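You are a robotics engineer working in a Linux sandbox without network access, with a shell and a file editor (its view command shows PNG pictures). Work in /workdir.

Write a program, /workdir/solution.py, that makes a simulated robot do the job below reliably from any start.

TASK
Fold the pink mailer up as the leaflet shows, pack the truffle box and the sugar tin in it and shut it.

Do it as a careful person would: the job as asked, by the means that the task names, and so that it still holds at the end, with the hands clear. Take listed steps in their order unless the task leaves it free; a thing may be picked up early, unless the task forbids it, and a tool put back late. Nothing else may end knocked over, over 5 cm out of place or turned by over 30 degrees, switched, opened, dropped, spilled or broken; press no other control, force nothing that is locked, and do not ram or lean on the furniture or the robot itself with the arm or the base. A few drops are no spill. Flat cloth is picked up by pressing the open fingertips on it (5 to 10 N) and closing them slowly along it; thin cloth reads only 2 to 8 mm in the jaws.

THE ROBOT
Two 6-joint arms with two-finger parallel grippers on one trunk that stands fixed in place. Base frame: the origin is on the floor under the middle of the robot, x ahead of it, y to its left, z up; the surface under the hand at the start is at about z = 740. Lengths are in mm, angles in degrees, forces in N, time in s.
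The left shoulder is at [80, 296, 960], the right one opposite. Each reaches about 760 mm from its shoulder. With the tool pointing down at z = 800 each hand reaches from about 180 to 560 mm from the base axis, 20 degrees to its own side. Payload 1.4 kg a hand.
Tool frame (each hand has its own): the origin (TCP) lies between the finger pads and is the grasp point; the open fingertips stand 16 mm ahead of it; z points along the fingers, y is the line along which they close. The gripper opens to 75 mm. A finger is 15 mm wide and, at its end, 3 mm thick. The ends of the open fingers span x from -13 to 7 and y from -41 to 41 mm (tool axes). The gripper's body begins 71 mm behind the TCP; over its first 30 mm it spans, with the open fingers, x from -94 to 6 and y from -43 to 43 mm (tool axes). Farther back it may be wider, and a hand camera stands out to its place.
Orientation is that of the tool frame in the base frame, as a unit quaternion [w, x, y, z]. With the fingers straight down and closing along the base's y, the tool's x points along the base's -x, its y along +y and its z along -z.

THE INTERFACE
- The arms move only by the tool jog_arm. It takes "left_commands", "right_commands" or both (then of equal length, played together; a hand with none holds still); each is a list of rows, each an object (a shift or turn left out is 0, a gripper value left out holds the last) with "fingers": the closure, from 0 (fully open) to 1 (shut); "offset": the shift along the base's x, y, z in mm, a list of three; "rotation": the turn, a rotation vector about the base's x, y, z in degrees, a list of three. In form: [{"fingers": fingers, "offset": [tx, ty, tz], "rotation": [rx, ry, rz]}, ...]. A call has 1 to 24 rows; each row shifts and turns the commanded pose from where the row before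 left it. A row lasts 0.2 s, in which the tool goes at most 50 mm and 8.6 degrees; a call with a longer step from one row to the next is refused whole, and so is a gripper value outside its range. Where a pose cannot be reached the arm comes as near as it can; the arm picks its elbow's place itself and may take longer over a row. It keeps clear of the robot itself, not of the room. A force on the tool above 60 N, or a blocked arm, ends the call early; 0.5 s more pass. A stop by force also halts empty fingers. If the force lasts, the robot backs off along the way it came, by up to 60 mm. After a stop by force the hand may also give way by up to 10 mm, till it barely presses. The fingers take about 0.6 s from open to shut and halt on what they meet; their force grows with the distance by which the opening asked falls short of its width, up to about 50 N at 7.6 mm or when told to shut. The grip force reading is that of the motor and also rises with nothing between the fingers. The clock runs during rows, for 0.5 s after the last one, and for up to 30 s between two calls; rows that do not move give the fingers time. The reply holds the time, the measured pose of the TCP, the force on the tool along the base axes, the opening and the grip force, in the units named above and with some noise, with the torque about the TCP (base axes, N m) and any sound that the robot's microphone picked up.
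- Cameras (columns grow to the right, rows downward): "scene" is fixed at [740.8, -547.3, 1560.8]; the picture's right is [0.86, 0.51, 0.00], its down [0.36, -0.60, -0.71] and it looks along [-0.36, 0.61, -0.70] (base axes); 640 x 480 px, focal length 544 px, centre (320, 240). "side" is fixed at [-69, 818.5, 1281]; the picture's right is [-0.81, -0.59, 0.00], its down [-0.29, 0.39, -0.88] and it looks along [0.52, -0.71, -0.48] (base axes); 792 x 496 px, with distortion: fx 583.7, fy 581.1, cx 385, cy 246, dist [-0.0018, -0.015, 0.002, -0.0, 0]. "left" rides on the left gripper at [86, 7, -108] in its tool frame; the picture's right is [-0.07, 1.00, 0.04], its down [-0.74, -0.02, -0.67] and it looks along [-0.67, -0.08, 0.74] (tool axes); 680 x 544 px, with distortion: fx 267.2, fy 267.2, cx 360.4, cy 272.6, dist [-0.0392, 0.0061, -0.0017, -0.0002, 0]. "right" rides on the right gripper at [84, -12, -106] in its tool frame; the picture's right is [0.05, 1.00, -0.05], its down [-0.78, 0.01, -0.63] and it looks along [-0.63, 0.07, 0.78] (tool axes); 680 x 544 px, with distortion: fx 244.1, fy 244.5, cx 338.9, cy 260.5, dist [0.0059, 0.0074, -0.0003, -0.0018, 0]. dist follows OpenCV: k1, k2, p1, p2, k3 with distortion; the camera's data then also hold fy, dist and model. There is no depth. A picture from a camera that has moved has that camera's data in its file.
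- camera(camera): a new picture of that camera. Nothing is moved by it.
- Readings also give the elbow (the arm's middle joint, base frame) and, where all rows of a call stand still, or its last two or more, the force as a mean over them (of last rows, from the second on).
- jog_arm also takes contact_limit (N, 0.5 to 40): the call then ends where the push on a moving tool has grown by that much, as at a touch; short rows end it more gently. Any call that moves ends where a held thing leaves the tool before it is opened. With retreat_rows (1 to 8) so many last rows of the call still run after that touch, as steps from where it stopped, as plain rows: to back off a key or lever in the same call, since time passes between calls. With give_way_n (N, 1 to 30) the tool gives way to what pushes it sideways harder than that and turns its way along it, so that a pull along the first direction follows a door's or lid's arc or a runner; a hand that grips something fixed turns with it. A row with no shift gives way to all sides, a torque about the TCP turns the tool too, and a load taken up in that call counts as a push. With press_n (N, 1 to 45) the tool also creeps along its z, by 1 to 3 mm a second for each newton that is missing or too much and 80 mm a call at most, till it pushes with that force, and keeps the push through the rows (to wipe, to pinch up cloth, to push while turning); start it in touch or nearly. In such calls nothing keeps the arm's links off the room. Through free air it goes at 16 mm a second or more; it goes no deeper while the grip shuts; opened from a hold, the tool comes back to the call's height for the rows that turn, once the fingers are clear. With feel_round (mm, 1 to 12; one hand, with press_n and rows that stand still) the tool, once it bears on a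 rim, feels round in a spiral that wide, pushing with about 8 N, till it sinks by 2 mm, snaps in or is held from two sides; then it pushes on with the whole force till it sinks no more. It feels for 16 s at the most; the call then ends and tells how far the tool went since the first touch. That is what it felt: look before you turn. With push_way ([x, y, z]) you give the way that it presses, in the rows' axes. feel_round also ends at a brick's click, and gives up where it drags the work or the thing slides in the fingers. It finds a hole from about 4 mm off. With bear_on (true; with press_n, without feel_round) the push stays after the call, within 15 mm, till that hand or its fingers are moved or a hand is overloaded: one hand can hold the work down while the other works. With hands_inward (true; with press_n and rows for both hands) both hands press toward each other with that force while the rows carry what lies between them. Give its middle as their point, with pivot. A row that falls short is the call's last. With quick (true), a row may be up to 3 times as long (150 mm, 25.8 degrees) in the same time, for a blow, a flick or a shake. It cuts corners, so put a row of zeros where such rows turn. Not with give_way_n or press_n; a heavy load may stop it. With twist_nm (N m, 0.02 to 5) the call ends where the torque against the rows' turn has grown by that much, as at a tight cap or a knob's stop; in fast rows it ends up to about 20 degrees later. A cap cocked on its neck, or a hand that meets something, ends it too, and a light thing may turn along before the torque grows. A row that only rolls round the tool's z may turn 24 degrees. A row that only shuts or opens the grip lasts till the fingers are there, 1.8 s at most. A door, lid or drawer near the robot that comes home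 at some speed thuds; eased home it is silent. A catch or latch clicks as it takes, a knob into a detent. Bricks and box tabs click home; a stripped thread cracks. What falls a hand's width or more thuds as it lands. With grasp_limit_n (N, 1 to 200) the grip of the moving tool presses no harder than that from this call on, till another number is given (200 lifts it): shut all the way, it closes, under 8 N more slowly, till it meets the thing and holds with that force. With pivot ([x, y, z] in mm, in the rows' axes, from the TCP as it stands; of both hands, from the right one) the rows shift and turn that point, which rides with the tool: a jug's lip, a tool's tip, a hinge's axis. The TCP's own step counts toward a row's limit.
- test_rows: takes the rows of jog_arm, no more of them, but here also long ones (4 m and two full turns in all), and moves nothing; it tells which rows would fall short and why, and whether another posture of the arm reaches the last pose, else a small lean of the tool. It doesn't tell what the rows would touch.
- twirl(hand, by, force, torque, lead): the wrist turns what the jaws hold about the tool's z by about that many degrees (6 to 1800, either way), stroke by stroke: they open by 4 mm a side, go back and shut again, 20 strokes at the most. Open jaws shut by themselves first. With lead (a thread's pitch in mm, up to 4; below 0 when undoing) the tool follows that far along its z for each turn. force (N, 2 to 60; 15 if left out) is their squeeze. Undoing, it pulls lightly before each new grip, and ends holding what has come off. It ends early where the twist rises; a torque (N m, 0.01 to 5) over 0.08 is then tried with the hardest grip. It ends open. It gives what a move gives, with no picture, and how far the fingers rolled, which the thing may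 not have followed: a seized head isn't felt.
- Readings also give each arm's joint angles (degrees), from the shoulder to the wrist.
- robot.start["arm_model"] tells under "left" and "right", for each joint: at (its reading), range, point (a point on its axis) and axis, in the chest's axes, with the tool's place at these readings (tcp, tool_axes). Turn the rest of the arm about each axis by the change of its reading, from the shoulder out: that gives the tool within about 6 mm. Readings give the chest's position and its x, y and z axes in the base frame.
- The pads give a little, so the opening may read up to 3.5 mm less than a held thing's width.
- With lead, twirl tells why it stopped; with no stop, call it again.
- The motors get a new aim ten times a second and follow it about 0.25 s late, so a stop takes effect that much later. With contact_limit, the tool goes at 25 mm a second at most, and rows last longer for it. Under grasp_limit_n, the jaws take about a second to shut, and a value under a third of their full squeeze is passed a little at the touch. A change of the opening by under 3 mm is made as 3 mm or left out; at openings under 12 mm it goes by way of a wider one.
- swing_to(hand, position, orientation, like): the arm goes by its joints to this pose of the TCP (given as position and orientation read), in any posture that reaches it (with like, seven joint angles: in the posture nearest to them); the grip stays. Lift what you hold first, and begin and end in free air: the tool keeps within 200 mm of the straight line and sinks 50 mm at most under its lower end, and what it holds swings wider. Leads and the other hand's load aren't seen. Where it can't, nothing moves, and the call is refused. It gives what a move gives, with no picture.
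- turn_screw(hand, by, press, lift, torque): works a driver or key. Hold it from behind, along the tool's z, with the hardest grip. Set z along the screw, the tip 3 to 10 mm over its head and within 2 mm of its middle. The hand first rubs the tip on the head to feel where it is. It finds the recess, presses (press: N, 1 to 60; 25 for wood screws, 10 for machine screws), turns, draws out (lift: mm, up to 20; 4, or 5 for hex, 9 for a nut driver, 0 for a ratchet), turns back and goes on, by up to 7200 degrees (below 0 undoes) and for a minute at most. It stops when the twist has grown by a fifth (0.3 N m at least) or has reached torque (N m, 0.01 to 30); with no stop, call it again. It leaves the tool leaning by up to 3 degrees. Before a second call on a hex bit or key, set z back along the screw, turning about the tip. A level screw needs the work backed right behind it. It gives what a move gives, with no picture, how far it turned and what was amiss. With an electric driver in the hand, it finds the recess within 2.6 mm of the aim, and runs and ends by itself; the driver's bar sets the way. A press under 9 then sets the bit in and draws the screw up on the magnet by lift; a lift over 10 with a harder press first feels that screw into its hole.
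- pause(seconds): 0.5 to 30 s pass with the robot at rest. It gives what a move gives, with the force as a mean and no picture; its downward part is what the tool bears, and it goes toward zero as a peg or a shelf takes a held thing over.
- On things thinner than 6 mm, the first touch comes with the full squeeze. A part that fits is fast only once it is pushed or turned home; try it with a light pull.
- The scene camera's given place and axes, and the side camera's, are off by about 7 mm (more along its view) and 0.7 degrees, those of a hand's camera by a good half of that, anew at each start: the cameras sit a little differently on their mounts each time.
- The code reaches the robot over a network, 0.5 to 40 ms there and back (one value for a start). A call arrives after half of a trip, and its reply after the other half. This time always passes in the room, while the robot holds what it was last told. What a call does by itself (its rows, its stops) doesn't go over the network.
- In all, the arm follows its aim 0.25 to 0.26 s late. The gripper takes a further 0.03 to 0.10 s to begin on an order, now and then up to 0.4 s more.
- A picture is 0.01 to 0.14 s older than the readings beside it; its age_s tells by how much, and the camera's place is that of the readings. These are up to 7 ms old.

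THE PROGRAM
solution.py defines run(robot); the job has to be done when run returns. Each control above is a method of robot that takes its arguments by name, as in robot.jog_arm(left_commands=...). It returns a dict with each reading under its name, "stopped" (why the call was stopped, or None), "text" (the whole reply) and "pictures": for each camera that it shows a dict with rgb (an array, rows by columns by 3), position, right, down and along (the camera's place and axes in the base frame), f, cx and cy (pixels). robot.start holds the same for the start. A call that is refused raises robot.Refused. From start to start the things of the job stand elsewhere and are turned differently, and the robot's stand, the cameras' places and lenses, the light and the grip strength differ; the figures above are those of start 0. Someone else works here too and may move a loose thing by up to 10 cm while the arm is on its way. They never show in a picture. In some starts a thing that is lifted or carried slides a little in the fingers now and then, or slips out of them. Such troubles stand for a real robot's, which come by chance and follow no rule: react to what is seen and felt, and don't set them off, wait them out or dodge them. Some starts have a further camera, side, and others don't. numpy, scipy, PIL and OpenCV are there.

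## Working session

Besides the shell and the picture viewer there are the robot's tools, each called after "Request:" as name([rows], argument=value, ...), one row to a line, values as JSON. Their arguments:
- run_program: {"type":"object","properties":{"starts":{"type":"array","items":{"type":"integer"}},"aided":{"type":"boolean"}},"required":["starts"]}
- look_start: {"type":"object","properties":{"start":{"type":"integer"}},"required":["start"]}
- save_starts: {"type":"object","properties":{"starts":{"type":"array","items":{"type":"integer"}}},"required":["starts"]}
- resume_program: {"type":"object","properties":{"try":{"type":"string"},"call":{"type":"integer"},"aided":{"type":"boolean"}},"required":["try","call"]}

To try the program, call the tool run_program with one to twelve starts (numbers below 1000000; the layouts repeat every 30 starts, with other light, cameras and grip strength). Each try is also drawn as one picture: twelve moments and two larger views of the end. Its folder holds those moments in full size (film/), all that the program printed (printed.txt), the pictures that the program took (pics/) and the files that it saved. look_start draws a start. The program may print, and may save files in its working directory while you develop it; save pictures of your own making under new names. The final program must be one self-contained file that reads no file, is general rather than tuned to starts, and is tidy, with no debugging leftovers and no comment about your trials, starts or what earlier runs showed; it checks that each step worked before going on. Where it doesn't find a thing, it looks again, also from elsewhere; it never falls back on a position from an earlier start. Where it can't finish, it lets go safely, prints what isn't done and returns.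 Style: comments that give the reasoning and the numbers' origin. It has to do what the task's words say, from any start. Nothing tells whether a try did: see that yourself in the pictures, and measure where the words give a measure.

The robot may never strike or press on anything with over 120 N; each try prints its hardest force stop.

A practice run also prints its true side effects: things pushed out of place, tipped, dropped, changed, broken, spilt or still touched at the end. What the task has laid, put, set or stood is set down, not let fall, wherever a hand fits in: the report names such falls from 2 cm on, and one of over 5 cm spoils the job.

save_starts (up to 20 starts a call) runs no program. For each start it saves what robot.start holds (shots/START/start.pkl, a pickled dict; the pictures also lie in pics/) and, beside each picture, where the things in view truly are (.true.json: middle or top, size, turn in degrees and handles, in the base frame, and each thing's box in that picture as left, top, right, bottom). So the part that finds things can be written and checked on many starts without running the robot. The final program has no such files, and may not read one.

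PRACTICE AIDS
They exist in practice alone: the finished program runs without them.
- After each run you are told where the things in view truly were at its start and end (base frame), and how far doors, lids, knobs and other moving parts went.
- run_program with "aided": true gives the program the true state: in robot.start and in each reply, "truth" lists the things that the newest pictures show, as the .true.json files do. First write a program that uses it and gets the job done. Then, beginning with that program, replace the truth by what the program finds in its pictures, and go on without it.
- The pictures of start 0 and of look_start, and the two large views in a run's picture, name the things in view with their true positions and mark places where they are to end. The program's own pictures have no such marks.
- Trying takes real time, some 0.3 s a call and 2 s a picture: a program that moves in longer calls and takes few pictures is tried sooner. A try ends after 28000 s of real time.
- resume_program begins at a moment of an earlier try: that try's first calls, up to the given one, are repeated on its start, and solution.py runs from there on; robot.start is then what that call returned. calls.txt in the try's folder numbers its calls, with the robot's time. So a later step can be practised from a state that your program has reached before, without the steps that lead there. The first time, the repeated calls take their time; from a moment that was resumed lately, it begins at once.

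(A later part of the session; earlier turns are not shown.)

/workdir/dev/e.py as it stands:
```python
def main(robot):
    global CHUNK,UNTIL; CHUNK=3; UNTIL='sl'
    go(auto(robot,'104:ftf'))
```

View /workdir/dev/m.png

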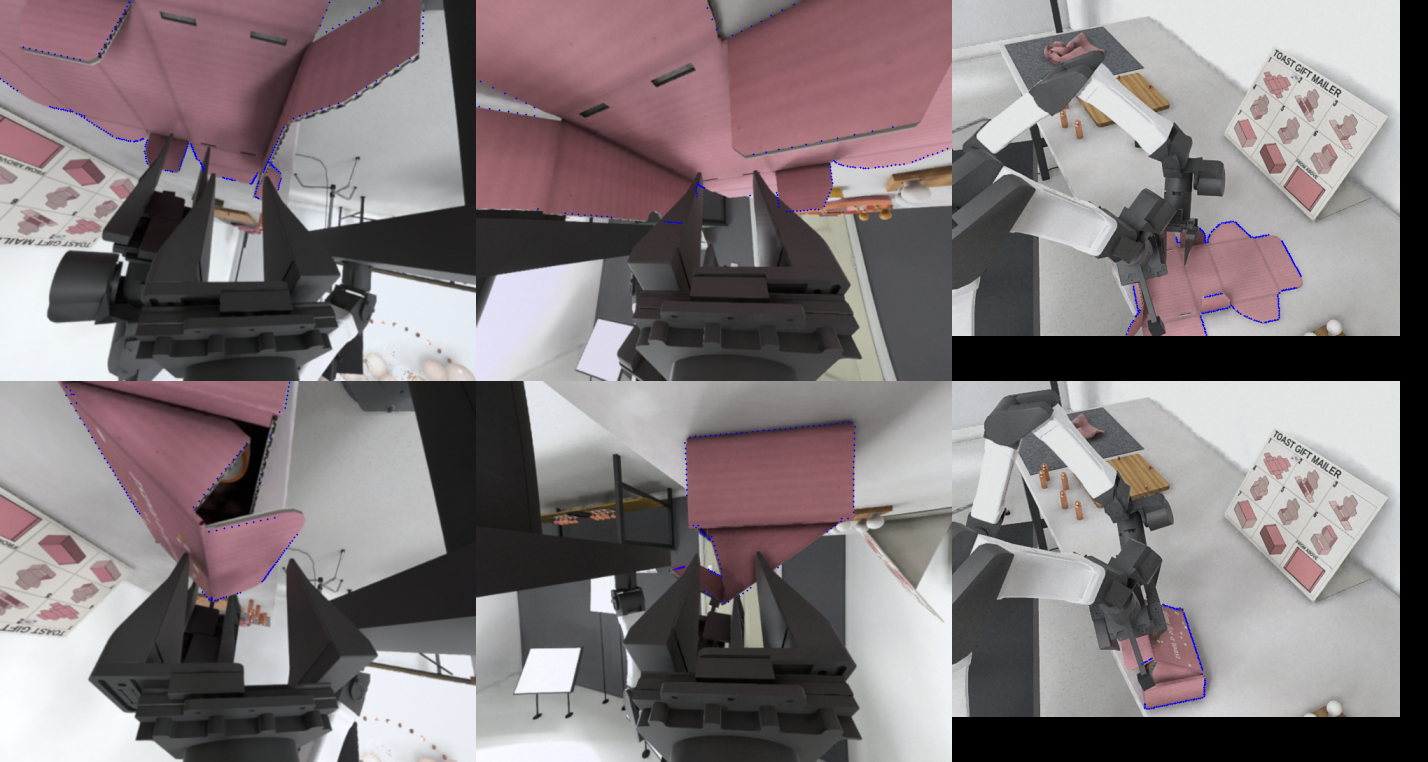

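```bash
cd /workdir; wc -l src/*.py dev/harness.py dev/seq.py dev/e.py; cat src/c_vision.py
```

```text
   156 src/a_geometry.py
   137 src/b_mailer.py
   259 src/c_vision.py
    84 src/d_calibration.py
   319 src/e_motion.py
   129 src/f_table.py
   150 src/g_survey.py
   159 src/h_strokes.py
   382 src/i_flaps.py
   215 src/j1_goods.py
   181 src/j2_place.py
   109 src/k_lid.py
   122 src/m_job.py
   179 dev/harness.py
     1 dev/seq.py
     3 dev/e.py
  2585 total
# ------------------------------------------------------------------------------------------------
# Seeing the mailer.
# ------------------------------------------------------------------------------------------------


def disc(radius):
    return cv2.getStructuringElement(cv2.MORPH_ELLIPSE, (2 * radius + 1,) * 2)


def sample(image, pixels, outside=np.nan):
    return map_coordinates(image, [pixels[..., 1], pixels[..., 0]], np.float32, order=1, cval=outside)


class View:
    """A picture with its camera.  `pose` may be off by about `doubt`, turning about `anchor`."""

    def __init__(self, picture):
        axes = rot(rotvec_of(np.c_[picture["right"], picture["down"], picture["along"]]))
        self.pose = pose_of(axes, picture["position"])
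        self.anchor, self.doubt = self.pose[:3, 3], vec(7, 7, 7, 0.7, 0.7, 0.7)
        self.focal = vec(picture["f"], picture.get("fy") or picture["f"])
        self.centre = vec(picture["cx"], picture["cy"])
        self.distortion = np.zeros(5) if picture.get("dist") is None else vec(*picture["dist"])

        # Every camera has its own colour cast.  Table, walls and floor are grey, and the least red of
        # what is bright, so they give the white balance.
        rgb = cv2.GaussianBlur(np.asarray(picture["rgb"], np.float32), (0, 0), 0.6) + 1
        bright = rgb[rgb[..., 1] > 0.6 * np.percentile(rgb[..., 1], 90)]
        ratio = bright[:, 0] / bright[:, 1]
        self.rgb = rgb / np.median(bright[ratio < np.percentile(ratio, 10) * 1.08], 0)
        red, green, blue = np.moveaxis(self.rgb, -1, 0)
        self.redness = red - green
        self.pink = np.clip(self.redness / (red + 0.2) * 10 - 0.4, 0, 1) * (blue > 0.88 * green)
        dark = ((red < 0.55) & (self.pink < 0.5)).astype(np.uint8)
        self.hidden = cv2.dilate(cv2.morphologyEx(dark, cv2.MORPH_OPEN, disc(5)), disc(3))

    @property
    def eye(self):
        return self.pose[:3, 3]

    def pixels(self, points):
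        local = (points - self.eye) @ self.pose[:3, :3]
        depth = np.maximum(local[..., 2], 0.45 * norm(local, axis=-1))
        x, y = local[..., 0] / depth, local[..., 1] / depth
        k1, k2, p1, p2, k3 = self.distortion
        r2 = x * x + y * y
        gain = 1 + r2 * (k1 + r2 * (k2 + r2 * k3))
        flat = np.stack([x * gain + 2 * p1 * x * y + p2 * (r2 + 2 * x * x),
                         y * gain + 2 * p2 * x * y + p1 * (r2 + 2 * y * y)], -1)
        return np.where((depth == local[..., 2])[..., None], self.centre + self.focal * flat, -1000)

    def rays(self, pixels):
        lens = vec([self.focal[0], 0, self.centre[0]], [0, self.focal[1], self.centre[1]], EZ)
        flat = cv2.undistortPoints(np.asarray(pixels, float).reshape(-1, 1, 2), lens, self.distortion)[:, 0]
        return np.c_[flat, np.ones(len(flat))] @ self.pose[:3, :3].T

    def on_level(self, pixels, height):
        rays = self.rays(pixels)
        return self.eye + rays * ((height - self.eye[2]) / np.minimum(rays[:, 2:], -1e-3))

    def hide(self, centres, radii):
        sizes = 1.25 * radii * self.focal[0] / np.maximum((centres - self.eye) @ self.pose[:3, 2], 40)
        for pixel, size in zip(self.pixels(centres), sizes):
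            cv2.circle(self.hidden, tuple(int(c) for c in pixel), int(size) + 2, 1, -1)

    def shows(self, points):
        return sample(self.hidden, self.pixels(points), 1) < 0.5


MAP_CELL = 4.0
MAP_CORNER = vec(0, -700)
MAP_SHAPE = (250, 350)


def map_points(height):
    """The cells of a map of the table, as points at this height."""
    cells = np.moveaxis(np.indices(MAP_SHAPE), 0, -1) * MAP_CELL + MAP_CORNER
    return np.dstack([cells, np.full(MAP_SHAPE, height)])


def search_blank(views, height, yaws=range(-180, 180, 3)):
    """Matches the flat blank's shape against the pink on the table.  Gives its pose and a score up to 1."""
    points = map_points(height)
    votes = sum(np.nan_to_num(2 * sample(v.pink, v.pixels(points)) - 1) * v.shows(points) for v in views)
    radius = int(330 / MAP_CELL)
    votes = np.pad(np.clip(votes, -1, 1).astype(np.float32), radius)
    cells = (np.indices((2 * radius + 1,) * 2) - radius) * MAP_CELL
    flat = np.dstack([*cells, 0 * cells[0]])
    inside = (np.min([panel.beyond(flat) for panel in PANELS], 0) < 1).astype(np.float32)
    shape = 2 * inside - cv2.dilate(inside, disc(7))
    best = (-1, None)
    for yaw in yaws:
        turned = cv2.warpAffine(shape, cv2.getRotationMatrix2D((radius, radius), float(yaw), 1), shape.shape)
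        _, score, _, (column, row) = cv2.minMaxLoc(cv2.matchTemplate(votes, turned, cv2.TM_CCORR))
        if score > best[0]:
            best = score, pose_of(rot_z(yaw), [*(MAP_CORNER + vec(row, column) * MAP_CELL), height])
    return best[1], best[0] / np.abs(shape).sum()


def outline_samples():
    """Points every 4 mm along the panels' sides: panel number, place, outward normal, is it a cut."""
    rows = []
    for i, panel in enumerate(PANELS):
        for kind, start, end, outward in zip(panel.sides, panel.corners, np.roll(panel.corners, -1, 0), panel.outward):
            for point in steps(start, end, 4)[1:-1] if kind != "-" else ():
                in_notch = point[1] < -120 and abs(point[0]) < 14
                at_tab = abs(point[0]) == INNER_END and 15 < abs(point[1]) < 46
                if not in_notch and not at_tab:
                    rows.append((i, point, outward, kind == "c"))
    return [np.array(column) for column in zip(*rows)]


OUTLINE = outline_samples()


def expected_edges(view, mailer, only=None):
    """Where pink should end in this view: against the room, or at a cut face, which is not pink.
    Gives panel numbers, points, pixels and the outward normals in the picture."""
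    number, flat, outward, is_cut = (column if only is None else column[only] for column in OUTLINE)
    frames = np.array(mailer.frames)[number]
    points = np.einsum("nij,nj->ni", frames[:, :3, :3], flat) + frames[:, :3, 3]
    outward = np.einsum("nij,nj->ni", frames[:, :3, :3], outward)
    distance = norm(view.eye - points, axis=1)
    to_eye = (view.eye - points) / distance[:, None]
    face = frames[:, :3, 2] * np.sign((frames[:, :3, 2] * to_eye).sum(1, keepdims=True))
    points = points + HALF_CARD * face
    face_seen, cut_seen = (face * to_eye).sum(1), (outward * to_eye).sum(1)
    sideways = (outward * face_seen[:, None] - face * cut_seen[:, None]) / np.hypot(face_seen, cut_seen)[:, None]
    hits, depths = mailer.first_hit(view.eye, np.r_[points - 0.7 * sideways, points + 4 * sideways] - view.eye)
    within, behind = np.split(hits, 2)
    uncovered = (within == number) | (within >= 0) & (depths[:len(points)] > 1)
    keep = (within == number) & (face_seen > 0.1) & (behind < 0)
    keep |= uncovered & is_cut & (2 * HALF_CARD * cut_seen * view.focal[0] / distance > 1.2) & (mailer.distance(points + 4 * outward) > 1)
    keep &= view.shows(points)
    points, pixels = points[keep], view.pixels(points[keep])
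    along = view.pixels(points + np.cross(frames[:, :3, 2], outward)[keep]) - pixels
    normals = along[:, ::-1] * vec(1, -1) / (norm(along, axis=1)[:, None] + 1e-9)
    normals *= np.sign(((view.pixels(points + sideways[keep]) - pixels) * normals).sum(1))[:, None]
    return number[keep], points, pixels, normals


def edge_offsets(view, pixels, normals, reach):
    """How many pixels along each normal the pink really ends; nan where it does not within reach."""
    offsets = np.arange(-reach.max(initial=0) - 2, reach.max(initial=0) + 2.01, 0.25)
    line = pixels[:, None] + normals[:, None] * offsets[:, None]
    redness, offsets = sample(view.redness, line), offsets[5:-5]
    drop = np.nan_to_num(redness[:, :-10] - redness[:, 10:]) * (sample(view.hidden, line[:, 5:-5], 1) < 0.5)
    drop *= (np.abs(offsets) <= reach[:, None] + 0.5) & (drop > 0.3 * np.nan_to_num(redness[:, :-10]))
    best = (drop * (1 - 0.3 * (offsets / np.maximum(reach[:, None], 8)) ** 2)).argmax(1)
    found = (drop[np.arange(len(best)), best] > 0.04) & (np.abs(offsets[best]) <= reach)
    return np.where(found, offsets[best], np.nan)


def carried_by(creases):
    """Which of the outline's points move with these creases."""
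    return np.array([any(hangs_on(panel.name, name) for name in creases) for panel in PANELS])[OUTLINE[0]]


def fit_mailer(views, guess, shift, creases=None, only=None):
    """Refines the mailer's place on the table (off by about `shift`), the creases named with their
    uncertainties, and the views' poses, until the model's edges lie on those in the pictures.
    Gives the mailer and the share of its expected edges that were found."""
    creases = creases or {}
    first_view = 3 + len(creases)
    prior = np.r_[shift, shift, shift / 2.5, list(creases.values()), np.concatenate([v.doubt for v in views])]
    carried = np.array([[hangs_on(panel.name, name) for panel in PANELS] for name in creases])
    given = [view.pose for view in views]
    change, mailer = np.zeros(len(prior)), guess
    for trust in (2.5, 1.5, 0.9, 0.5, 0.25, 0.1, 0, 0):
        slopes, misses, reaches = [], [], []
        for k, view in enumerate(views):
            number, points, pixels, normals = expected_edges(view, mailer, only)
            pull = np.stack([((view.pixels(points + e) - pixels) * normals).sum(1) for e in (EX, EY, EZ)], 1)
            slope = np.zeros((len(points), len(prior)))
            slope[:, :2], slope[:, 2] = pull[:, :2], np.radians(np.cross(points - mailer.middle, pull)[:, 2])
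            for j, name in enumerate(creases):
                panel = PANEL[name]
                turning = np.cross(points - mailer.point(*panel.corners[0], on=name), pull)
                slope[:, 3 + j] = np.radians(turning @ mailer.way(*panel.axis, on=name)) * carried[j][number]
            slope[:, first_view + 6 * k:][:, :6] = -np.c_[pull, np.radians(np.cross(points - view.anchor, pull))]
            reaches.append(np.clip(trust * norm(slope * prior, axis=1), 2.5, 40))
            misses.append(edge_offsets(view, pixels, normals, reaches[-1]))
            slopes.append(slope)
        found = np.isfinite(np.concatenate(misses))
        slope, miss, reach = (np.concatenate(parts)[found] for parts in (slopes, misses, reaches))
        step = np.zeros(len(prior))
        for _ in range(5):
            weight = 0.3 / (1 + ((miss - slope @ step) / (0.3 * reach)) ** 2) / (reach / 2.5)
            step = np.linalg.solve(slope.T * weight @ slope + np.diag(prior ** -2.0),
                                   slope.T @ (weight * miss) - change / prior ** 2)
        change += step
        mailer = Mailer(motion(vec(*change[:2], 0, 0, 0, change[2]), guess.middle) @ guess.pose,
                        guess.angles | {name: guess.angles[name] + change[3 + j] for j, name in enumerate(creases)})
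        for k, view in enumerate(views):
            view.pose = motion(change[first_view + 6 * k:][:6], view.anchor) @ given[k]
    return mailer, (np.abs(miss) < 1.5).sum() / (len(found) + 5)


def agreement(views, mailer, only):
    """The number of the model's edge points that the pictures show within 2 mm, less that of the others.
    Points that fall on the same piece of an edge count as one."""
    score = 0
    for view in views:
        _, points, pixels, normals = expected_edges(view, mailer, only)
        reach = np.maximum(2 * view.focal[0] / norm(points - view.eye, axis=1), 1.5)
        merit = np.nan_to_num(1 - 0.5 * (edge_offsets(view, pixels, normals, reach) / reach) ** 2, nan=-1)
        beyond = pixels + normals * 2.5 * reach[:, None]
        if len(beyond):
            merit -= BEYOND * (sample(view.pink, beyond, 0) > 0.5) * (mailer.first_hit(view.eye, view.rays(beyond))[0] < 0)
        score += (merit / (np.clip(1 - cdist(pixels, pixels) / (3 * reach), 0, 1) * (normals @ normals.T > 0)).sum(0)).sum()
    return score


def colour_votes(view, mailer):
    """Rays some 6 mm apart through the room round the mailer: +1 for one that sees pink, -1 for any other."""
    spacing = max(2, round(6 * view.focal[0] / norm(mailer.middle - view.eye)))
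    rows, columns = (spacing * index for index in np.nonzero(view.hidden[::spacing, ::spacing] == 0))
    rays = view.rays(np.c_[columns, rows])
    near = norm(np.cross(mailer.point(0, 20, 50) - view.eye, rays), axis=1) < 240 * norm(rays, axis=1)
    return rays[near], 2 * view.pink[rows, columns][near] - 1


RANGES = {"front wall": (0, 110), "back wall": (0, 93), "lid": (-12, 92), "tuck flap": (-6, 124), "front ear": (-70, 120),
          "back ear": (0, 120), "outer wall": (0, 90), "inner wall": (0, 180), "lid wing": (-6, 120)}


import os; BEYOND = float(os.environ.get("BEYOND", 1.5)); REGION = float(os.environ.get("REGION", 0.3))
def measure(views, guess, shift, creases):
    """Like fit_mailer, for creases that may stand anywhere in their ranges.  Parents must come first."""
    mailer = fit_mailer(views, guess, shift, only=~carried_by(creases))[0]
    colours = [(view.eye, *colour_votes(view, mailer)) for view in views]

    def merit(name, only, state):
        covered = sum(votes[state.first_hit(eye, rays)[0] >= 0].sum() for eye, rays, votes in colours)
        return agreement(views, state, only) + REGION * covered - 0.08 * abs(state.bend(name) - guess.bend(name))

    for k, name in enumerate(creases):
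        angles = steps(*RANGES[name.removeprefix("left ").removeprefix("right ")], 1 if name in ("back wall", "lid") else 2)
        mailer = max((mailer.bent(name, angle) for angle in angles), key=partial(merit, name, ~carried_by(creases[k + 1:])))
    return fit_mailer(views, mailer, 2, dict.fromkeys(creases, 2))


def search_mailer(views, guess):
    """Where the mailer, folded as it is, has pink inside its outline and none round it."""
    shifts = vec(*itertools.product(range(-128, 129, 8), range(-128, 129, 8), [0]))
    best = (-np.inf, guess)
    for turn in range(-48, 49, 4):
        turned, votes = guess.moved(motion(vec(0, 0, 0, 0, 0, turn), guess.middle) @ guess.pose), 0
        rim = np.vstack([place(turned.frames[i], point) for i, point in zip(OUTLINE[0][::6], OUTLINE[1][::6])])
        probes = (rim[:, None] + 12 * vec(EX, -EX, EY, -EY)).reshape(-1, 3)
        for view in views:
            inside = turned.first_hit(view.eye, probes - view.eye)[0] >= 0
            pink = sample((2 * view.pink - 1) * (view.hidden == 0), view.pixels(probes + shifts[:, None]), 0)
            votes = votes + pink @ np.where(inside, 1, -3)
        if votes.max() > best[0]:
            best = votes.max(), turned.moved(pose_of(np.eye(3), shifts[votes.argmax()]) @ turned.pose)
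    return best[1]
```

```bash
cd /workdir; cat src/k_lid.py src/m_job.py; cat dev/harness.py dev/seq.py dev/e.py dev/mk.sh
```

```text
# ------------------------------------------------------------------------------------------------
# The lid.
# ------------------------------------------------------------------------------------------------


def curl_stroke(mailer, name, across, along, slant, camera_side, turn, last):
    """Takes an upright flap by its faces and twists it round its crease by `turn`, which spares the lid's
    own crease.  From there the outer fingertip pushes it on.  The fingers slant from the direction `along`."""
    panel = PANEL[name]
    z, x = along * cos(slant) - panel.away * sin(slant), camera_side * (panel.away * cos(slant) + along * sin(slant))
    hand = np.c_[x, np.cross(z, x), z]

    def stage(angle, gap, off=0, push=None):
        state = mailer.folded({name: angle})
        axes = mailer.folded({name: min(angle, turn)}).frame(name)[:3, :3] @ hand
        if push is None:
            return Aim(state.point(*panel.spot(42, across) + HALF_CARD * EZ, on=name) - off * axes[:, 2], axes, gap), state
        force = state.way(0, 0, push * crease_torque(mailer, name, angle) / 46, on=name)
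        return Aim(state.point(*panel.spot(46, across), on=name), axes, gap, TIP - hand[2, 1] * gap / 2 * EY, force), state

    first, rest = min(mailer.angles[name], turn), 0.58 * last
    return [stage(first, 36, 45), stage(first, 36), *(stage(angle, 0) for angle in steps(first, turn, 7)),
            *(stage(angle, 24, push=1) for angle in steps(turn, last, 7)),
            *(stage(angle, 24, push=0) for angle in steps(last, rest, 10)), stage(rest, 30), stage(rest, 30, 48)]


def curl(rig, arm, name, plans, rest):
    start, astride, *aims = set_up(rig, arm, plans, [name], front_holds)
    pushing = [k for k, aim in enumerate(aims) if aim.force.any()]
    rig.move(arm, start, astride, speed=15)
    rig.move(arm, aims[0], rest=3)
    show(rig, arm); show(rig, rig.other(arm)); truth(rig, "left", "right")
    work(rig, arm, *aims[:pushing[0]])
    show(rig, arm); truth(rig, "left", "right")
    work(rig, arm, aims[pushing[0]], speed=12)
    drive(rig, arm, aims[pushing[0]:pushing[-1] + 1], 1, 6, 3, speed=12)
    rig.robot.pause(seconds=6)
    show(rig, arm); truth(rig, "left", "right")
    work(rig, arm, *aims[pushing[-1] + 1:])
    finish_stroke(rig, arm, {"lid": 0, name: rest})


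def crease_wing(rig, arm):
    name = f"{arm.side} lid wing"
    curl(rig, arm, name, (partial(curl_stroke, name=name, across=185, along=-EY, slant=slant, camera_side=1, turn=turn, last=160)
                          for slant in (56, 50, 62) for turn in (88, 78)), 93)


def crease_tuck(rig, arm):
    curl(rig, arm, "tuck flap", (partial(curl_stroke, name="tuck flap", across=across * arm.sign, along=-arm.sign * EX,
                                         slant=slant, camera_side=-1, turn=turn, last=114)
                                 for turn in (78, 70) for slant in (45, 38) for across in (20, 0)), 64)


def lid_press(mailer, sign, across, lean, angle, slant, gap, force):
    """A stage with the rear fingertip on the lid, while the tuck flap slides down the front wall."""
    hand, lid = tool_axes(90 - 90 * sign, (lean * sign, 0)), PANEL["lid"]
    state = mailer.folded({"lid": angle, "tuck flap": np.interp(angle, (67, 90), (106, 90))})
    return Aim(state.point(*lid.spot(lid.length - 40, across * sign), on="lid"), mailer.axes @ rot_x(slant) @ hand,
               gap, (6, hand[1, 1] * gap / 2, 16), state.way(0, 0, force, on="lid")), state


def pressing_stroke(mailer, sign, across, lean):
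    stage, first = partial(lid_press, mailer, sign, across, lean, slant=6, gap=70), min(mailer.angles["lid"], 85)
    stages = [stage(angle, force=6) for angle in steps(first, 91, 4)]
    (touching, _), (shut, state) = stages[0], stages[-1]
    return [(touching.slack(40 * EZ), mailer), (touching.slack(), mailer), *stages, (shut.slack(), state), (shut.slack(50 * EZ), state)]


def closing_stroke(mailer, sign, across, lean):
    """The jaws straddle the corner between lid and tuck flap.  The front fingertip folds the flap down on the
    wings, to 113 degrees; under 105 its end would land on the front wall.  At 45 mm from the crease that push
    points at the lid's hinge.  The rear finger pulls the lid over until the flap is 15 mm inside."""
    hand, lid, tuck = tool_axes(90 - 90 * sign, (lean * sign, 0)), PANEL["lid"], PANEL["tuck flap"]
    first, loose = mailer.angles["lid"], min(mailer.angles[tuck.name], 100)

    def straddling(angle, fold, play):
        state, slant = mailer.folded({"lid": angle, tuck.name: fold}), max(angle + fold / 2 - 88, 0)
        on_flap = crease_torque(mailer, tuck.name, fold) / 45 + np.interp(fold, (80, 113), (0, 4 - angle / 30))
        on_lid = (crease_torque(mailer, "lid", angle) - on_flap * (45 + lid.length * cos(fold))) / 80 * (angle > first)
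        gap = min((45 * sin(fold) + 2 + play) / cos(angle - slant), OPEN)
        force = state.way(0, 0, on_flap, on=tuck.name) + state.way(0, 0, on_lid, on="lid")
        return Aim(state.point(*tuck.spot(45, across * sign), on=tuck.name), mailer.axes @ rot_x(slant) @ hand,
                   gap, (6, -hand[1, 1] * gap / 2, 16), force), state

    press, upright = partial(lid_press, mailer, sign, across, lean), min(first, 48)
    return [(straddling(first, loose, 10)[0].slack(30 * EZ), mailer), straddling(first, loose, 10),
            *(straddling(upright, fold, 6) for fold in steps(loose, 113, 10)[1:]),
            *(straddling(angle, 113, np.interp(angle, (10, 35), (6, -4))) for angle in steps(upright + 3, 67, 5)),
            press(68, 26, 47, 4), press(70, 10, 47, 4), *pressing_stroke(mailer.folded({"lid": 72}), sign, across, lean)[2:]]


def close_lid(rig, arm):
    """A lid only stays more than 65 degrees shut if its flap is inside, and then it just needs pressing."""
    stroke = pressing_stroke if rig.mailer.angles["lid"] > 65 else closing_stroke
    plans = (partial(stroke, sign=arm.sign, across=across, lean=lean) for lean in (30, 38, 22) for across in (10, 25, 40))
    *aims, slack, clear = set_up(rig, arm, plans, ["lid", "tuck flap", "front wall"], partial(rim_holds, x=90.5 - rig.attempt % 2))
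    work(rig, arm, *aims, speed=10)
    show(rig, arm); truth(rig, "left")
    # The flap wedges against the front wall on its last millimetres.
    work(rig, arm, aims[-1].but(force=-(14 + 3 * rig.attempt) * EZ), speed=10)
    rig.robot.pause(seconds=6)
    show(rig, arm); truth(rig, "left")
    work(rig, arm, slack, clear, speed=10)
    finish_stroke(rig, arm, {"lid": 91, "tuck flap": 90})


# ------------------------------------------------------------------------------------------------
# The job.  Each step has a test, made from what was last seen, heard or felt, and the next thing to
# do is always the first step that fails its test.
# ------------------------------------------------------------------------------------------------

ATTEMPTS = 5


class Step:
    """What to do, the test for its being done, and the creases that are in doubt if it goes wrong."""

    def __init__(self, text, action, is_done, creases=()):
        self.text, self.action, self.is_done, self.creases = text, action, is_done, creases
        self.attempts = 0


def job_steps(rig):
    def fold(verb, name, wanted, least, action, arm, others=(), unless=()):
        """After two attempts the angle `least` will do.  A fold is not redone once those in `unless` are begun."""
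        def is_done():
            return (rig.mailer.bend(name) >= (wanted if step.attempts < 2 else least)
                    or any(rig.mailer.bend(later) > 20 for later in unless))

        step = Step(f"{verb} the {name}", partial(action, rig, arm), is_done, sorted([name, *others], key=INDEX.get))
        return step

    front_ears = [f"{side} front ear" for side in SIDES]
    for arm in rig.arms:
        yield fold("lift", f"{arm.side} back ear", 12, 9, lift_back_ear, arm)
        yield fold("fold", f"{arm.side} back ear", 78, 72, crease_back_ear, arm)
    yield fold("lift", "front wall", 12, 9, lift_front_wall, rig.left)
    yield fold("fold", "front wall", 85, 78, crease_front_wall, rig.right, front_ears, front_ears)
    for arm in rig.arms:
        yield fold("fold", f"{arm.side} front ear", 78, 72, crease_front_ear, arm, ["front wall"])
    for arm in rig.arms:
        yield fold("lift", f"{arm.side} inner wall", 24, 20, crease_side, arm, unless=[f"{arm.side} outer wall"])
    for arm in rig.arms:
        yield fold("raise", f"{arm.side} outer wall", 38, 34, raise_side, arm, [f"{arm.side} inner wall"])
    for arm in rig.arms[::-1]:
        yield Step(f"close the {arm.side} side", partial(close_side, rig, arm), partial(rig.latched.count, arm.side),
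                   ["front wall", "back wall", f"{arm.side} outer wall", f"{arm.side} inner wall"])
    for name in (BOX, TIN):
        yield Step(f"pack the {name}", partial(pack, rig, name), partial(rig.packed.get, name))
    for arm in rig.arms[::-1]:
        yield fold("fold", f"{arm.side} lid wing", 85, 80, crease_wing, arm, ["lid"], ["lid", "tuck flap"])
    yield fold("fold", "tuck flap", 56, 50, crease_tuck, rig.right, ["lid"], ["lid"])
    yield fold("shut", "lid", 87, 87, close_lid, rig.right, ["tuck flap"])


def withdraw(rig, arm):
    """Stops pushing, opens the jaws unless they carry a good, and backs away from the card."""
    if arm.way_out:
        return let_go(rig, arm)
    here = Aim(place(arm.pose, TIP), arm.pose[:3, :3], arm.told_gap)
    free = here.but(gap=max(here.gap, min(arm.gap + 24, OPEN)))
    ways = (length * unit(up * EZ - here.axes[:, 2]) for length in (90, 50, 20, 0) for up in (0.8, 0, 3))
    away = choose(map(free.but, ways), lambda aim: [arm.shape_at(aim)[2]])
    near = rig.mailer.distance(arm.shape_at(here)[0][:FINGERS]).min() < 20 or here.point[2] < rig.table + 25
    rig.move(arm, here, *([free, free, away] if near else []), speed=15, **({} if arm.load else {"grasp_limit_n": 200}))


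def recover(rig, creases):
    """Frees the hands after a mishap and finds out how things stand."""
    for arm in rig.arms:
        if arm.load and not is_held(arm):
            rig.dropped[arm.load.name], arm.load = arm.load.carried(arm.pose), None
    clear_hands(rig)
    relocate(rig, creases)
    for good in list(rig.dropped.values()):
        find_dropped(rig, good)
        del rig.dropped[good.name]


def persist(action, *arguments):
    """Tries an action a few times, and passes on the last trouble."""
    for left in range(2, -1, -1):
        try:
            return action(*arguments)
        except Trouble as trouble:
            if not left:
                raise
            print(f"Trying again: {trouble}.")


def do_job(rig, job):
    persist(survey, rig)
    while step := next((step for step in job if not step.is_done()), None):
        if step.attempts == ATTEMPTS:
            raise Trouble(f"{ATTEMPTS} attempts to {step.text} have failed")
        rig.attempt, step.attempts = step.attempts, step.attempts + 1
        try:
            if rig.mailer.angles["lid"] < 20:
                settle(rig)
            step.action()
        except Trouble as trouble:
            print(f"Could not {step.text}: {trouble}.")
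            persist(recover, rig, step.creases)


def clear_hands(rig):
    for arm in sorted(rig.arms, key=lambda arm: len(arm.way_out)):
        withdraw(rig, arm)
    for arm in rig.arms:
        if arm.load:
            set_down(rig, arm, arm.taken_at)
    rig.park(*rig.arms)


def run(robot):
    rig = Rig(robot)
    job = list(job_steps(rig))
    try:
        do_job(rig, job)
        print("The mailer is folded, packed and shut.")
    except (Trouble, robot.Refused) as trouble:
        undone = [step.text for step in job if not (rig.mailer and step.is_done())]
        print(f"Giving up: {trouble}. Not done: {', '.join(undone)}.")
    try:
        if rig.mailer:
            persist(clear_hands, rig)
    except (Trouble, robot.Refused) as trouble:
        print(f"The hands could not be taken clear: {trouble}.")
# ---- development harness (not part of the final program) ----
import pickle, os, time, traceback
np.set_printoptions(precision=1,suppress=True,linewidth=200)
SHORT={p.name:''.join(w[0] for w in p.name.split()) for p in PANELS}
class Wrap:
    def __init__(s,robot,n=0): s.r=robot; s.start=robot.start; s.Refused=robot.Refused; s.n=n; s.truth={}; s.pics=[]; s.t=0
    def __getattr__(s,k):
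        def f(**kw):
            s.n+=1; r=getattr(s.r,k)(**kw); s.t=r.get('t',s.t)
            if k=='camera': s.truth.update({t['name']:t for t in r.get('truth') or []}); s.pic=r['pictures'][kw['camera']]
            for l in r['text'].split('\n'):
                if not l.startswith(('left_','right_','chest','t:')): open('texts.txt','a').write('%d %s\n'%(s.n,l[:300]))
                if re.search('sound|short|click|heard|thud|microph',l): debug('  #%d'%s.n,l[:200])
            return r
        return f
QUIET=()
FMT='%s=%.0f'
def angs(d): return ' '.join(FMT%(SHORT[k],v) for k,v in d.items() if abs(v)>.7 and SHORT[k] not in QUIET)
def truth(rig,*cams,tag='',use=False,keep=False):
    R=rig.robot
    if R.start.get('truth') is None: return {}
    if cams and not keep: R.truth={}
    for c in cams: R.camera(camera=c); cv2.imwrite('p%03d_%s.jpg'%(R.n,c),np.asarray(R.pic['rgb'],np.uint8)[...,::-1])
    m=R.truth.get('pink mailer'); A={p.name:R.truth['pink mailer '+p.name]['now'] for p in PANELS[1:] if 'pink mailer '+p.name in R.truth}
    if m: debug('  #%d TRUE'%R.n,tag,[int(v) for v in m['centre']],int(m['yaw']),m['tilt'] or '',angs(A))
    if use: rig.mailer=rig.mailer.folded(A)
    return A
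def show(rig,arm,tag=''):
    M=rig.mailer; debug('  #%d'%rig.robot.n,tag,arm.side[0],place(inverse(M.pose),arm.point),'err',M.axes.T@(arm.point-arm.aim.point),'push',M.axes.T@arm.push,'w',arm.gap)
_look=look
def tangles(R): return {p.name:R.truth['pink mailer '+p.name]['now'] for p in PANELS[1:] if 'pink mailer '+p.name in R.truth}
def look(rig,*arms,**kw):
    R=rig.robot; R.truth={}; guess=rig.mailer; got=[]
    def spy(f):
        def g(a):
            v=f(a); got.append(({**R.pic,'rgb':cv2.imencode('.png',np.asarray(R.pic['rgb'],np.uint8),[cv2.IMWRITE_PNG_COMPRESSION,1])[1]},getattr(a,'side',None),v.pose,v.anchor,np.packbits(v.hidden))); return v
        return g
    rig.view,rig.fixed_view=spy(rig.view),spy(rig.fixed_view); r=0
    try: r=_look(rig,*arms,**kw)
    finally:
        del rig.view,rig.fixed_view
        pickle.dump(dict(views=got,pose=guess.pose,angles=guess.angles,kw=kw,truth=R.truth,out=(rig.mailer.pose,rig.mailer.angles)),open('look%03d.pkl'%R.n,'wb'))
        M=rig.mailer; T=M.folded(tangles(R))
        debug('#%d look'%R.n,''.join(a.side[0] for a in arms),'%.2f'%r,M.middle[:2],'%.1f'%heading(M.axes[:,0]),*['%s=%.0f'%(SHORT[k],M.bend(k))+('(%+.0f)'%(M.bend(k)-T.bend(k)) if R.truth else '') for k in kw.get('creases') or {}])
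    return r
def pack_state(o):
    if isinstance(o,(list,tuple)): return type(o)(pack_state(x) for x in o)
    if isinstance(o,dict): return {k:pack_state(v) for k,v in o.items()}
    if type(o).__name__ in globals() and hasattr(o,'__dict__'): return {'__cls':type(o).__name__,**{k:pack_state(v) for k,v in o.__dict__.items() if k not in('robot','arms','shapes')}}
    return o
def unpack_state(o):
    if isinstance(o,(list,tuple)): return type(o)(unpack_state(x) for x in o)
    if isinstance(o,dict):
        d={k:unpack_state(v) for k,v in o.items() if k!='__cls'}
        if '__cls' not in o: return d
        x=object.__new__(globals()[o['__cls']]); x.__dict__.update(d)
        if o['__cls']=='Aim': x.shapes={}
        if o['__cls']=='Mailer': x.__init__(x.pose,x.angles)
        return x
    return o
def save(rig,name):
    pickle.dump((rig.robot.n,pack_state(rig)),open('ck_%s.pkl'%name,'wb')); open('cks.txt','a').write('%s %d %.0f\n'%(name,rig.robot.n,rig.robot.t))
def restore(robot,run,name):
    import glob
    n,st=pickle.load(open(glob.glob('/workdir/runs/%s/ck_%s.pkl'%(run+'*'*(run[-1]!='/'),name))[0],'rb')); rig=unpack_state(st); rig.arms=[rig.left,rig.right]
    for a in rig.arms: a.__dict__.setdefault('load',None)
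    for k,v in dict(surroundings=None,goods={},packed={},dropped={},latched=[],attempt=0,fixed_poses={}).items(): rig.__dict__.setdefault(k,v)
    if robot: rig.robot=Wrap(robot,n)
    return rig
VERBOSE=False
def debug(*a):
    t=re.sub(' +',' ',' '.join(str({k:v for k,v in x.items() if isinstance(v,(int,float,str))} if isinstance(x,dict) else x) for x in a)).replace('[ ','[')
    open('log.txt','a').write(t+'\n')
    if VERBOSE: print(t)
def note(*a): open('notes.txt','a').write(' '.join(str({k:v for k,v in x.items() if isinstance(v,(int,float,str))} if isinstance(x,dict) else x) for x in a)+'\n')
_Step=Step.__init__
def _si(s,text,action,is_done,creases=()):
    def act():
        rig=action.args[0]; name=''.join(w[0] for w in text.split() if w!='the'); debug('==',text,rig.attempt)
        try: action()
        finally:
            if rig.robot.start.get('truth') is not None: truth(rig,'scene',keep=True)
        save(rig,name+(str(rig.attempt) if rig.attempt else ''))
        if not is_done(): print('not done:',text,angs({k:rig.mailer.angles[k] for k in creases}))
        if name==UNTIL: raise SystemExit(0)
    _Step(s,text,act,is_done,creases)
Step.__init__=_si; UNTIL=None
_survey=survey
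def survey(rig):
    if rig.surroundings is None: _survey(rig); save(rig,'cal')
def go(rig):
    for a in rig.arms: a.read(rig.robot.start)
    global Rig; R0=Rig; Rig=lambda robot:rig
    try: _run(rig.robot)
    finally: Rig=R0
_Tr=Trouble.__init__
def _ti(s,t): _Tr(s,t); debug('TROUBLE',t,*[f.name for f in traceback.extract_stack()[-7:-1]])
Trouble.__init__=_ti
def bname(i):
    n=len(FINGER_BALLS)
    if i<FINGERS: return 'f(%d,%d)'%(FINGER_BALLS[i%n,0],FINGER_BALLS[i%n,2])
    if i<GRIPPER: return 'h(%d,%d)'%(HAND_BALLS[i-FINGERS,0],HAND_BALLS[i-FINGERS,2])
    return 'link%d'%(i-len(RADII))
def why(rig,aims,M=None,touching=(),lim=10):
    M=M or rig.mailer; out=[]; sh=[a.shape_at(b) for a,b in aims.items()]
    for (c,told,own),al,(a,aim) in zip(sh,(touching,()),aims.items()):
        s=a.side[0]; w=a.joints_for(aim); out+=[(own,s+' own %s'%np.round(w[0]+w[1]).astype(int))]
        d=(c[:,2]-RADII)[FINGERS:]-rig.table-8; out+=[(d.min(),s+' table '+bname(d.argmin()+FINGERS))]
        for p in PANELS:
            d=M.distance(c,[n for n in PANEL if n!=p.name])-RADII; d[FINGERS:]-=3; d[:FINGERS]*=2
            if p.name in [*M.lying(),*al]: d[:FINGERS]=99
            out+=[(d.min(),s+' %s %s'%(SHORT[p.name],bname(d.argmin())))]
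    if len(sh)==2:
        for k in (0,1):
            d=cdist(sh[0][k],sh[1][k])-RADII-RADII[:,None]-(3,22)[k]
            if k: d[:GRIPPER,:GRIPPER]=99
            i,j=np.unravel_index(d.argmin(),d.shape); out+=[(d.min(),'arms %s %s'%(bname(i),bname(j)))]
    return '; '.join('%.0f %s'%o for o in sorted(out)[:3] if o[0]<lim)
def whys(rig,arm,stroke,touching,hold=None,lim=8):
    last=None
    for i,(aim,st) in enumerate(stroke):
        w=why(rig,{arm:aim,**({rig.other(arm):hold} if hold else {})},st,touching,lim)
        if w and w!=last: print(' ',i,w)
        last=w
def explain(room,option):
    import sys
    f=sys._getframe(2).f_locals; debug('   room %.0f'%room,sys._getframe(2).f_code.co_name)
    if 'holder' not in f: return
    rig,arm=f['rig'],f['arm']
    if option is None: return
    plan,_,above,hold=option; W=[(why(rig,{arm:aim,rig.other(arm):braced(hold,aim)},st,f['touching'],6),i) for i,(aim,st) in enumerate(plan(rig.mailer))]
    W+=[(why(rig,{arm:aim,rig.other(arm):above},st,f['touching'],6),'above') for aim,st in coarse_first(plan(rig.mailer))[:2]]
    W=[(w,str(i)) for w,i in W]
    debug('  ',min(((int(w.split()[0]),i,w) for w,i in W if w),default='')[1:],place(inverse(rig.mailer.pose),hold.point)[:2],rig.mailer.axes.T@hold.axes[:,2]*10)
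def explain_travel(rig,arm,best,a,b):
    if best[1] is None: return debug('   travel: none',a,b)
    o=rig.other(arm); r=[rig.room(arm,x,o.aim) for x in best[1]]; i=int(np.argmin(r))
    debug('   travel %s %.0f ends %.0f %.0f at %d/%d'%(arm.side[0],best[0],a,b,i,len(r)),why(rig,{arm:best[1][i],o:o.aim},None,(),max(r[i]+3,3)))
_run=run
def run(robot):
    try: main(robot)
    except Exception as e: print('FAIL',repr(e),[(f.name,f.lineno) for f in traceback.extract_tb(e.__traceback__)][2:]); raise SystemExit(1)
CHUNK=0
_work=work
def work(rig,arm,*aims,**o):
    if len(aims)<10 or not CHUNK: return _work(rig,arm,*aims,**o)
    for i in range(0,len(aims),CHUNK):
        _work(rig,arm,*aims[i:i+CHUNK],**o); show(rig,arm); truth(rig,arm.side,*CAMS)
CAMS=()
_View=View.__init__
def _vi(s,p): _View(s,p); s.pic=p
View.__init__=_vi
def dump_views(name,views,**extra):
    pickle.dump(dict(views=[({**v.pic,'rgb':cv2.imencode('.png',np.asarray(v.pic['rgb'],np.uint8))[1]},getattr(v,'side',None),v.pose,v.anchor,np.packbits(v.hidden)) for v in views],**extra),open(name,'wb'))
def load_views(f):
    d=pickle.load(open(f,'rb')); V=[]
    for p,side,pose,anchor,hid in d['views']:
        v=View({**p,'rgb':cv2.imdecode(p['rgb'],1)}); v.side,v.pose,v.anchor=side,pose,anchor; v.hidden=np.unpackbits(hid)[:v.hidden.size].reshape(v.hidden.shape)
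        v.doubt=vec(1.5,1.5,1.5,.35,.35,.35) if side else vec(1,1,1,.3,.3,.2)
        V.append(v)
    return V,d
def seen(rig,arm,tag=''):
    "true tool pose relative to the mailer, from the hand's picture"
    v=rig.view(arm); v.doubt=v.doubt*4; M=rig.mailer.folded({p.name:rig.robot.truth['pink mailer '+p.name]['now'] for p in PANELS[1:] if 'pink mailer '+p.name in rig.robot.truth})
    s=[fit_mailer([v],M,.01) for _ in range(2)][-1][1]; T=inverse(M.pose)@v.pose@inverse(arm.calibration.mount(v.mount)); A=inverse(M.pose)@arm.aim.pose
    print('  #%d'%rig.robot.n,tag,'seen',place(T,arm.aim.at),'rot',change_between(A,T)[3:],'%.2f'%s,'est',place(inverse(M.pose),arm.point),'push',M.axes.T@arm.push,angs(M.angles))
def seen(rig,arm,tag='',_s=seen):
    c=arm.correction; _s(rig,arm,tag); arm.correction=c
def auto(robot,*cands):
    "restores the checkpoint whose arms stand as the robot's do now"
    import glob
    best=None
    for c in cands:
        for f in glob.glob('/workdir/runs/%s*/ck_%s.pkl'%tuple(c.split(':'))):
            rig=restore(robot,f.split('/')[-2]+'/../'+f.split('/')[-2],f.split('ck_')[-1][:-4]) if 0 else None
            n,st=pickle.load(open(f,'rb')); d=sum(norm(st[s]['reading'][:3,3]-robot.start[s+'_position']) for s in SIDES)
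            if best is None or d<best[0]: best=(d,f)
    assert best[0]<6,best
    return restore(robot,best[1].split('/')[-2]+'/',best[1].split('ck_')[-1][:-4])

def main(robot):
    global CHUNK,UNTIL; CHUNK=3; UNTIL='sl'
    go(auto(robot,'104:ftf'))
#!/bin/bash
cd /workdir; cat src/*.py dev/harness.py dev/seq.py dev/e.py > solution.py; python -m py_compile solution.py
```

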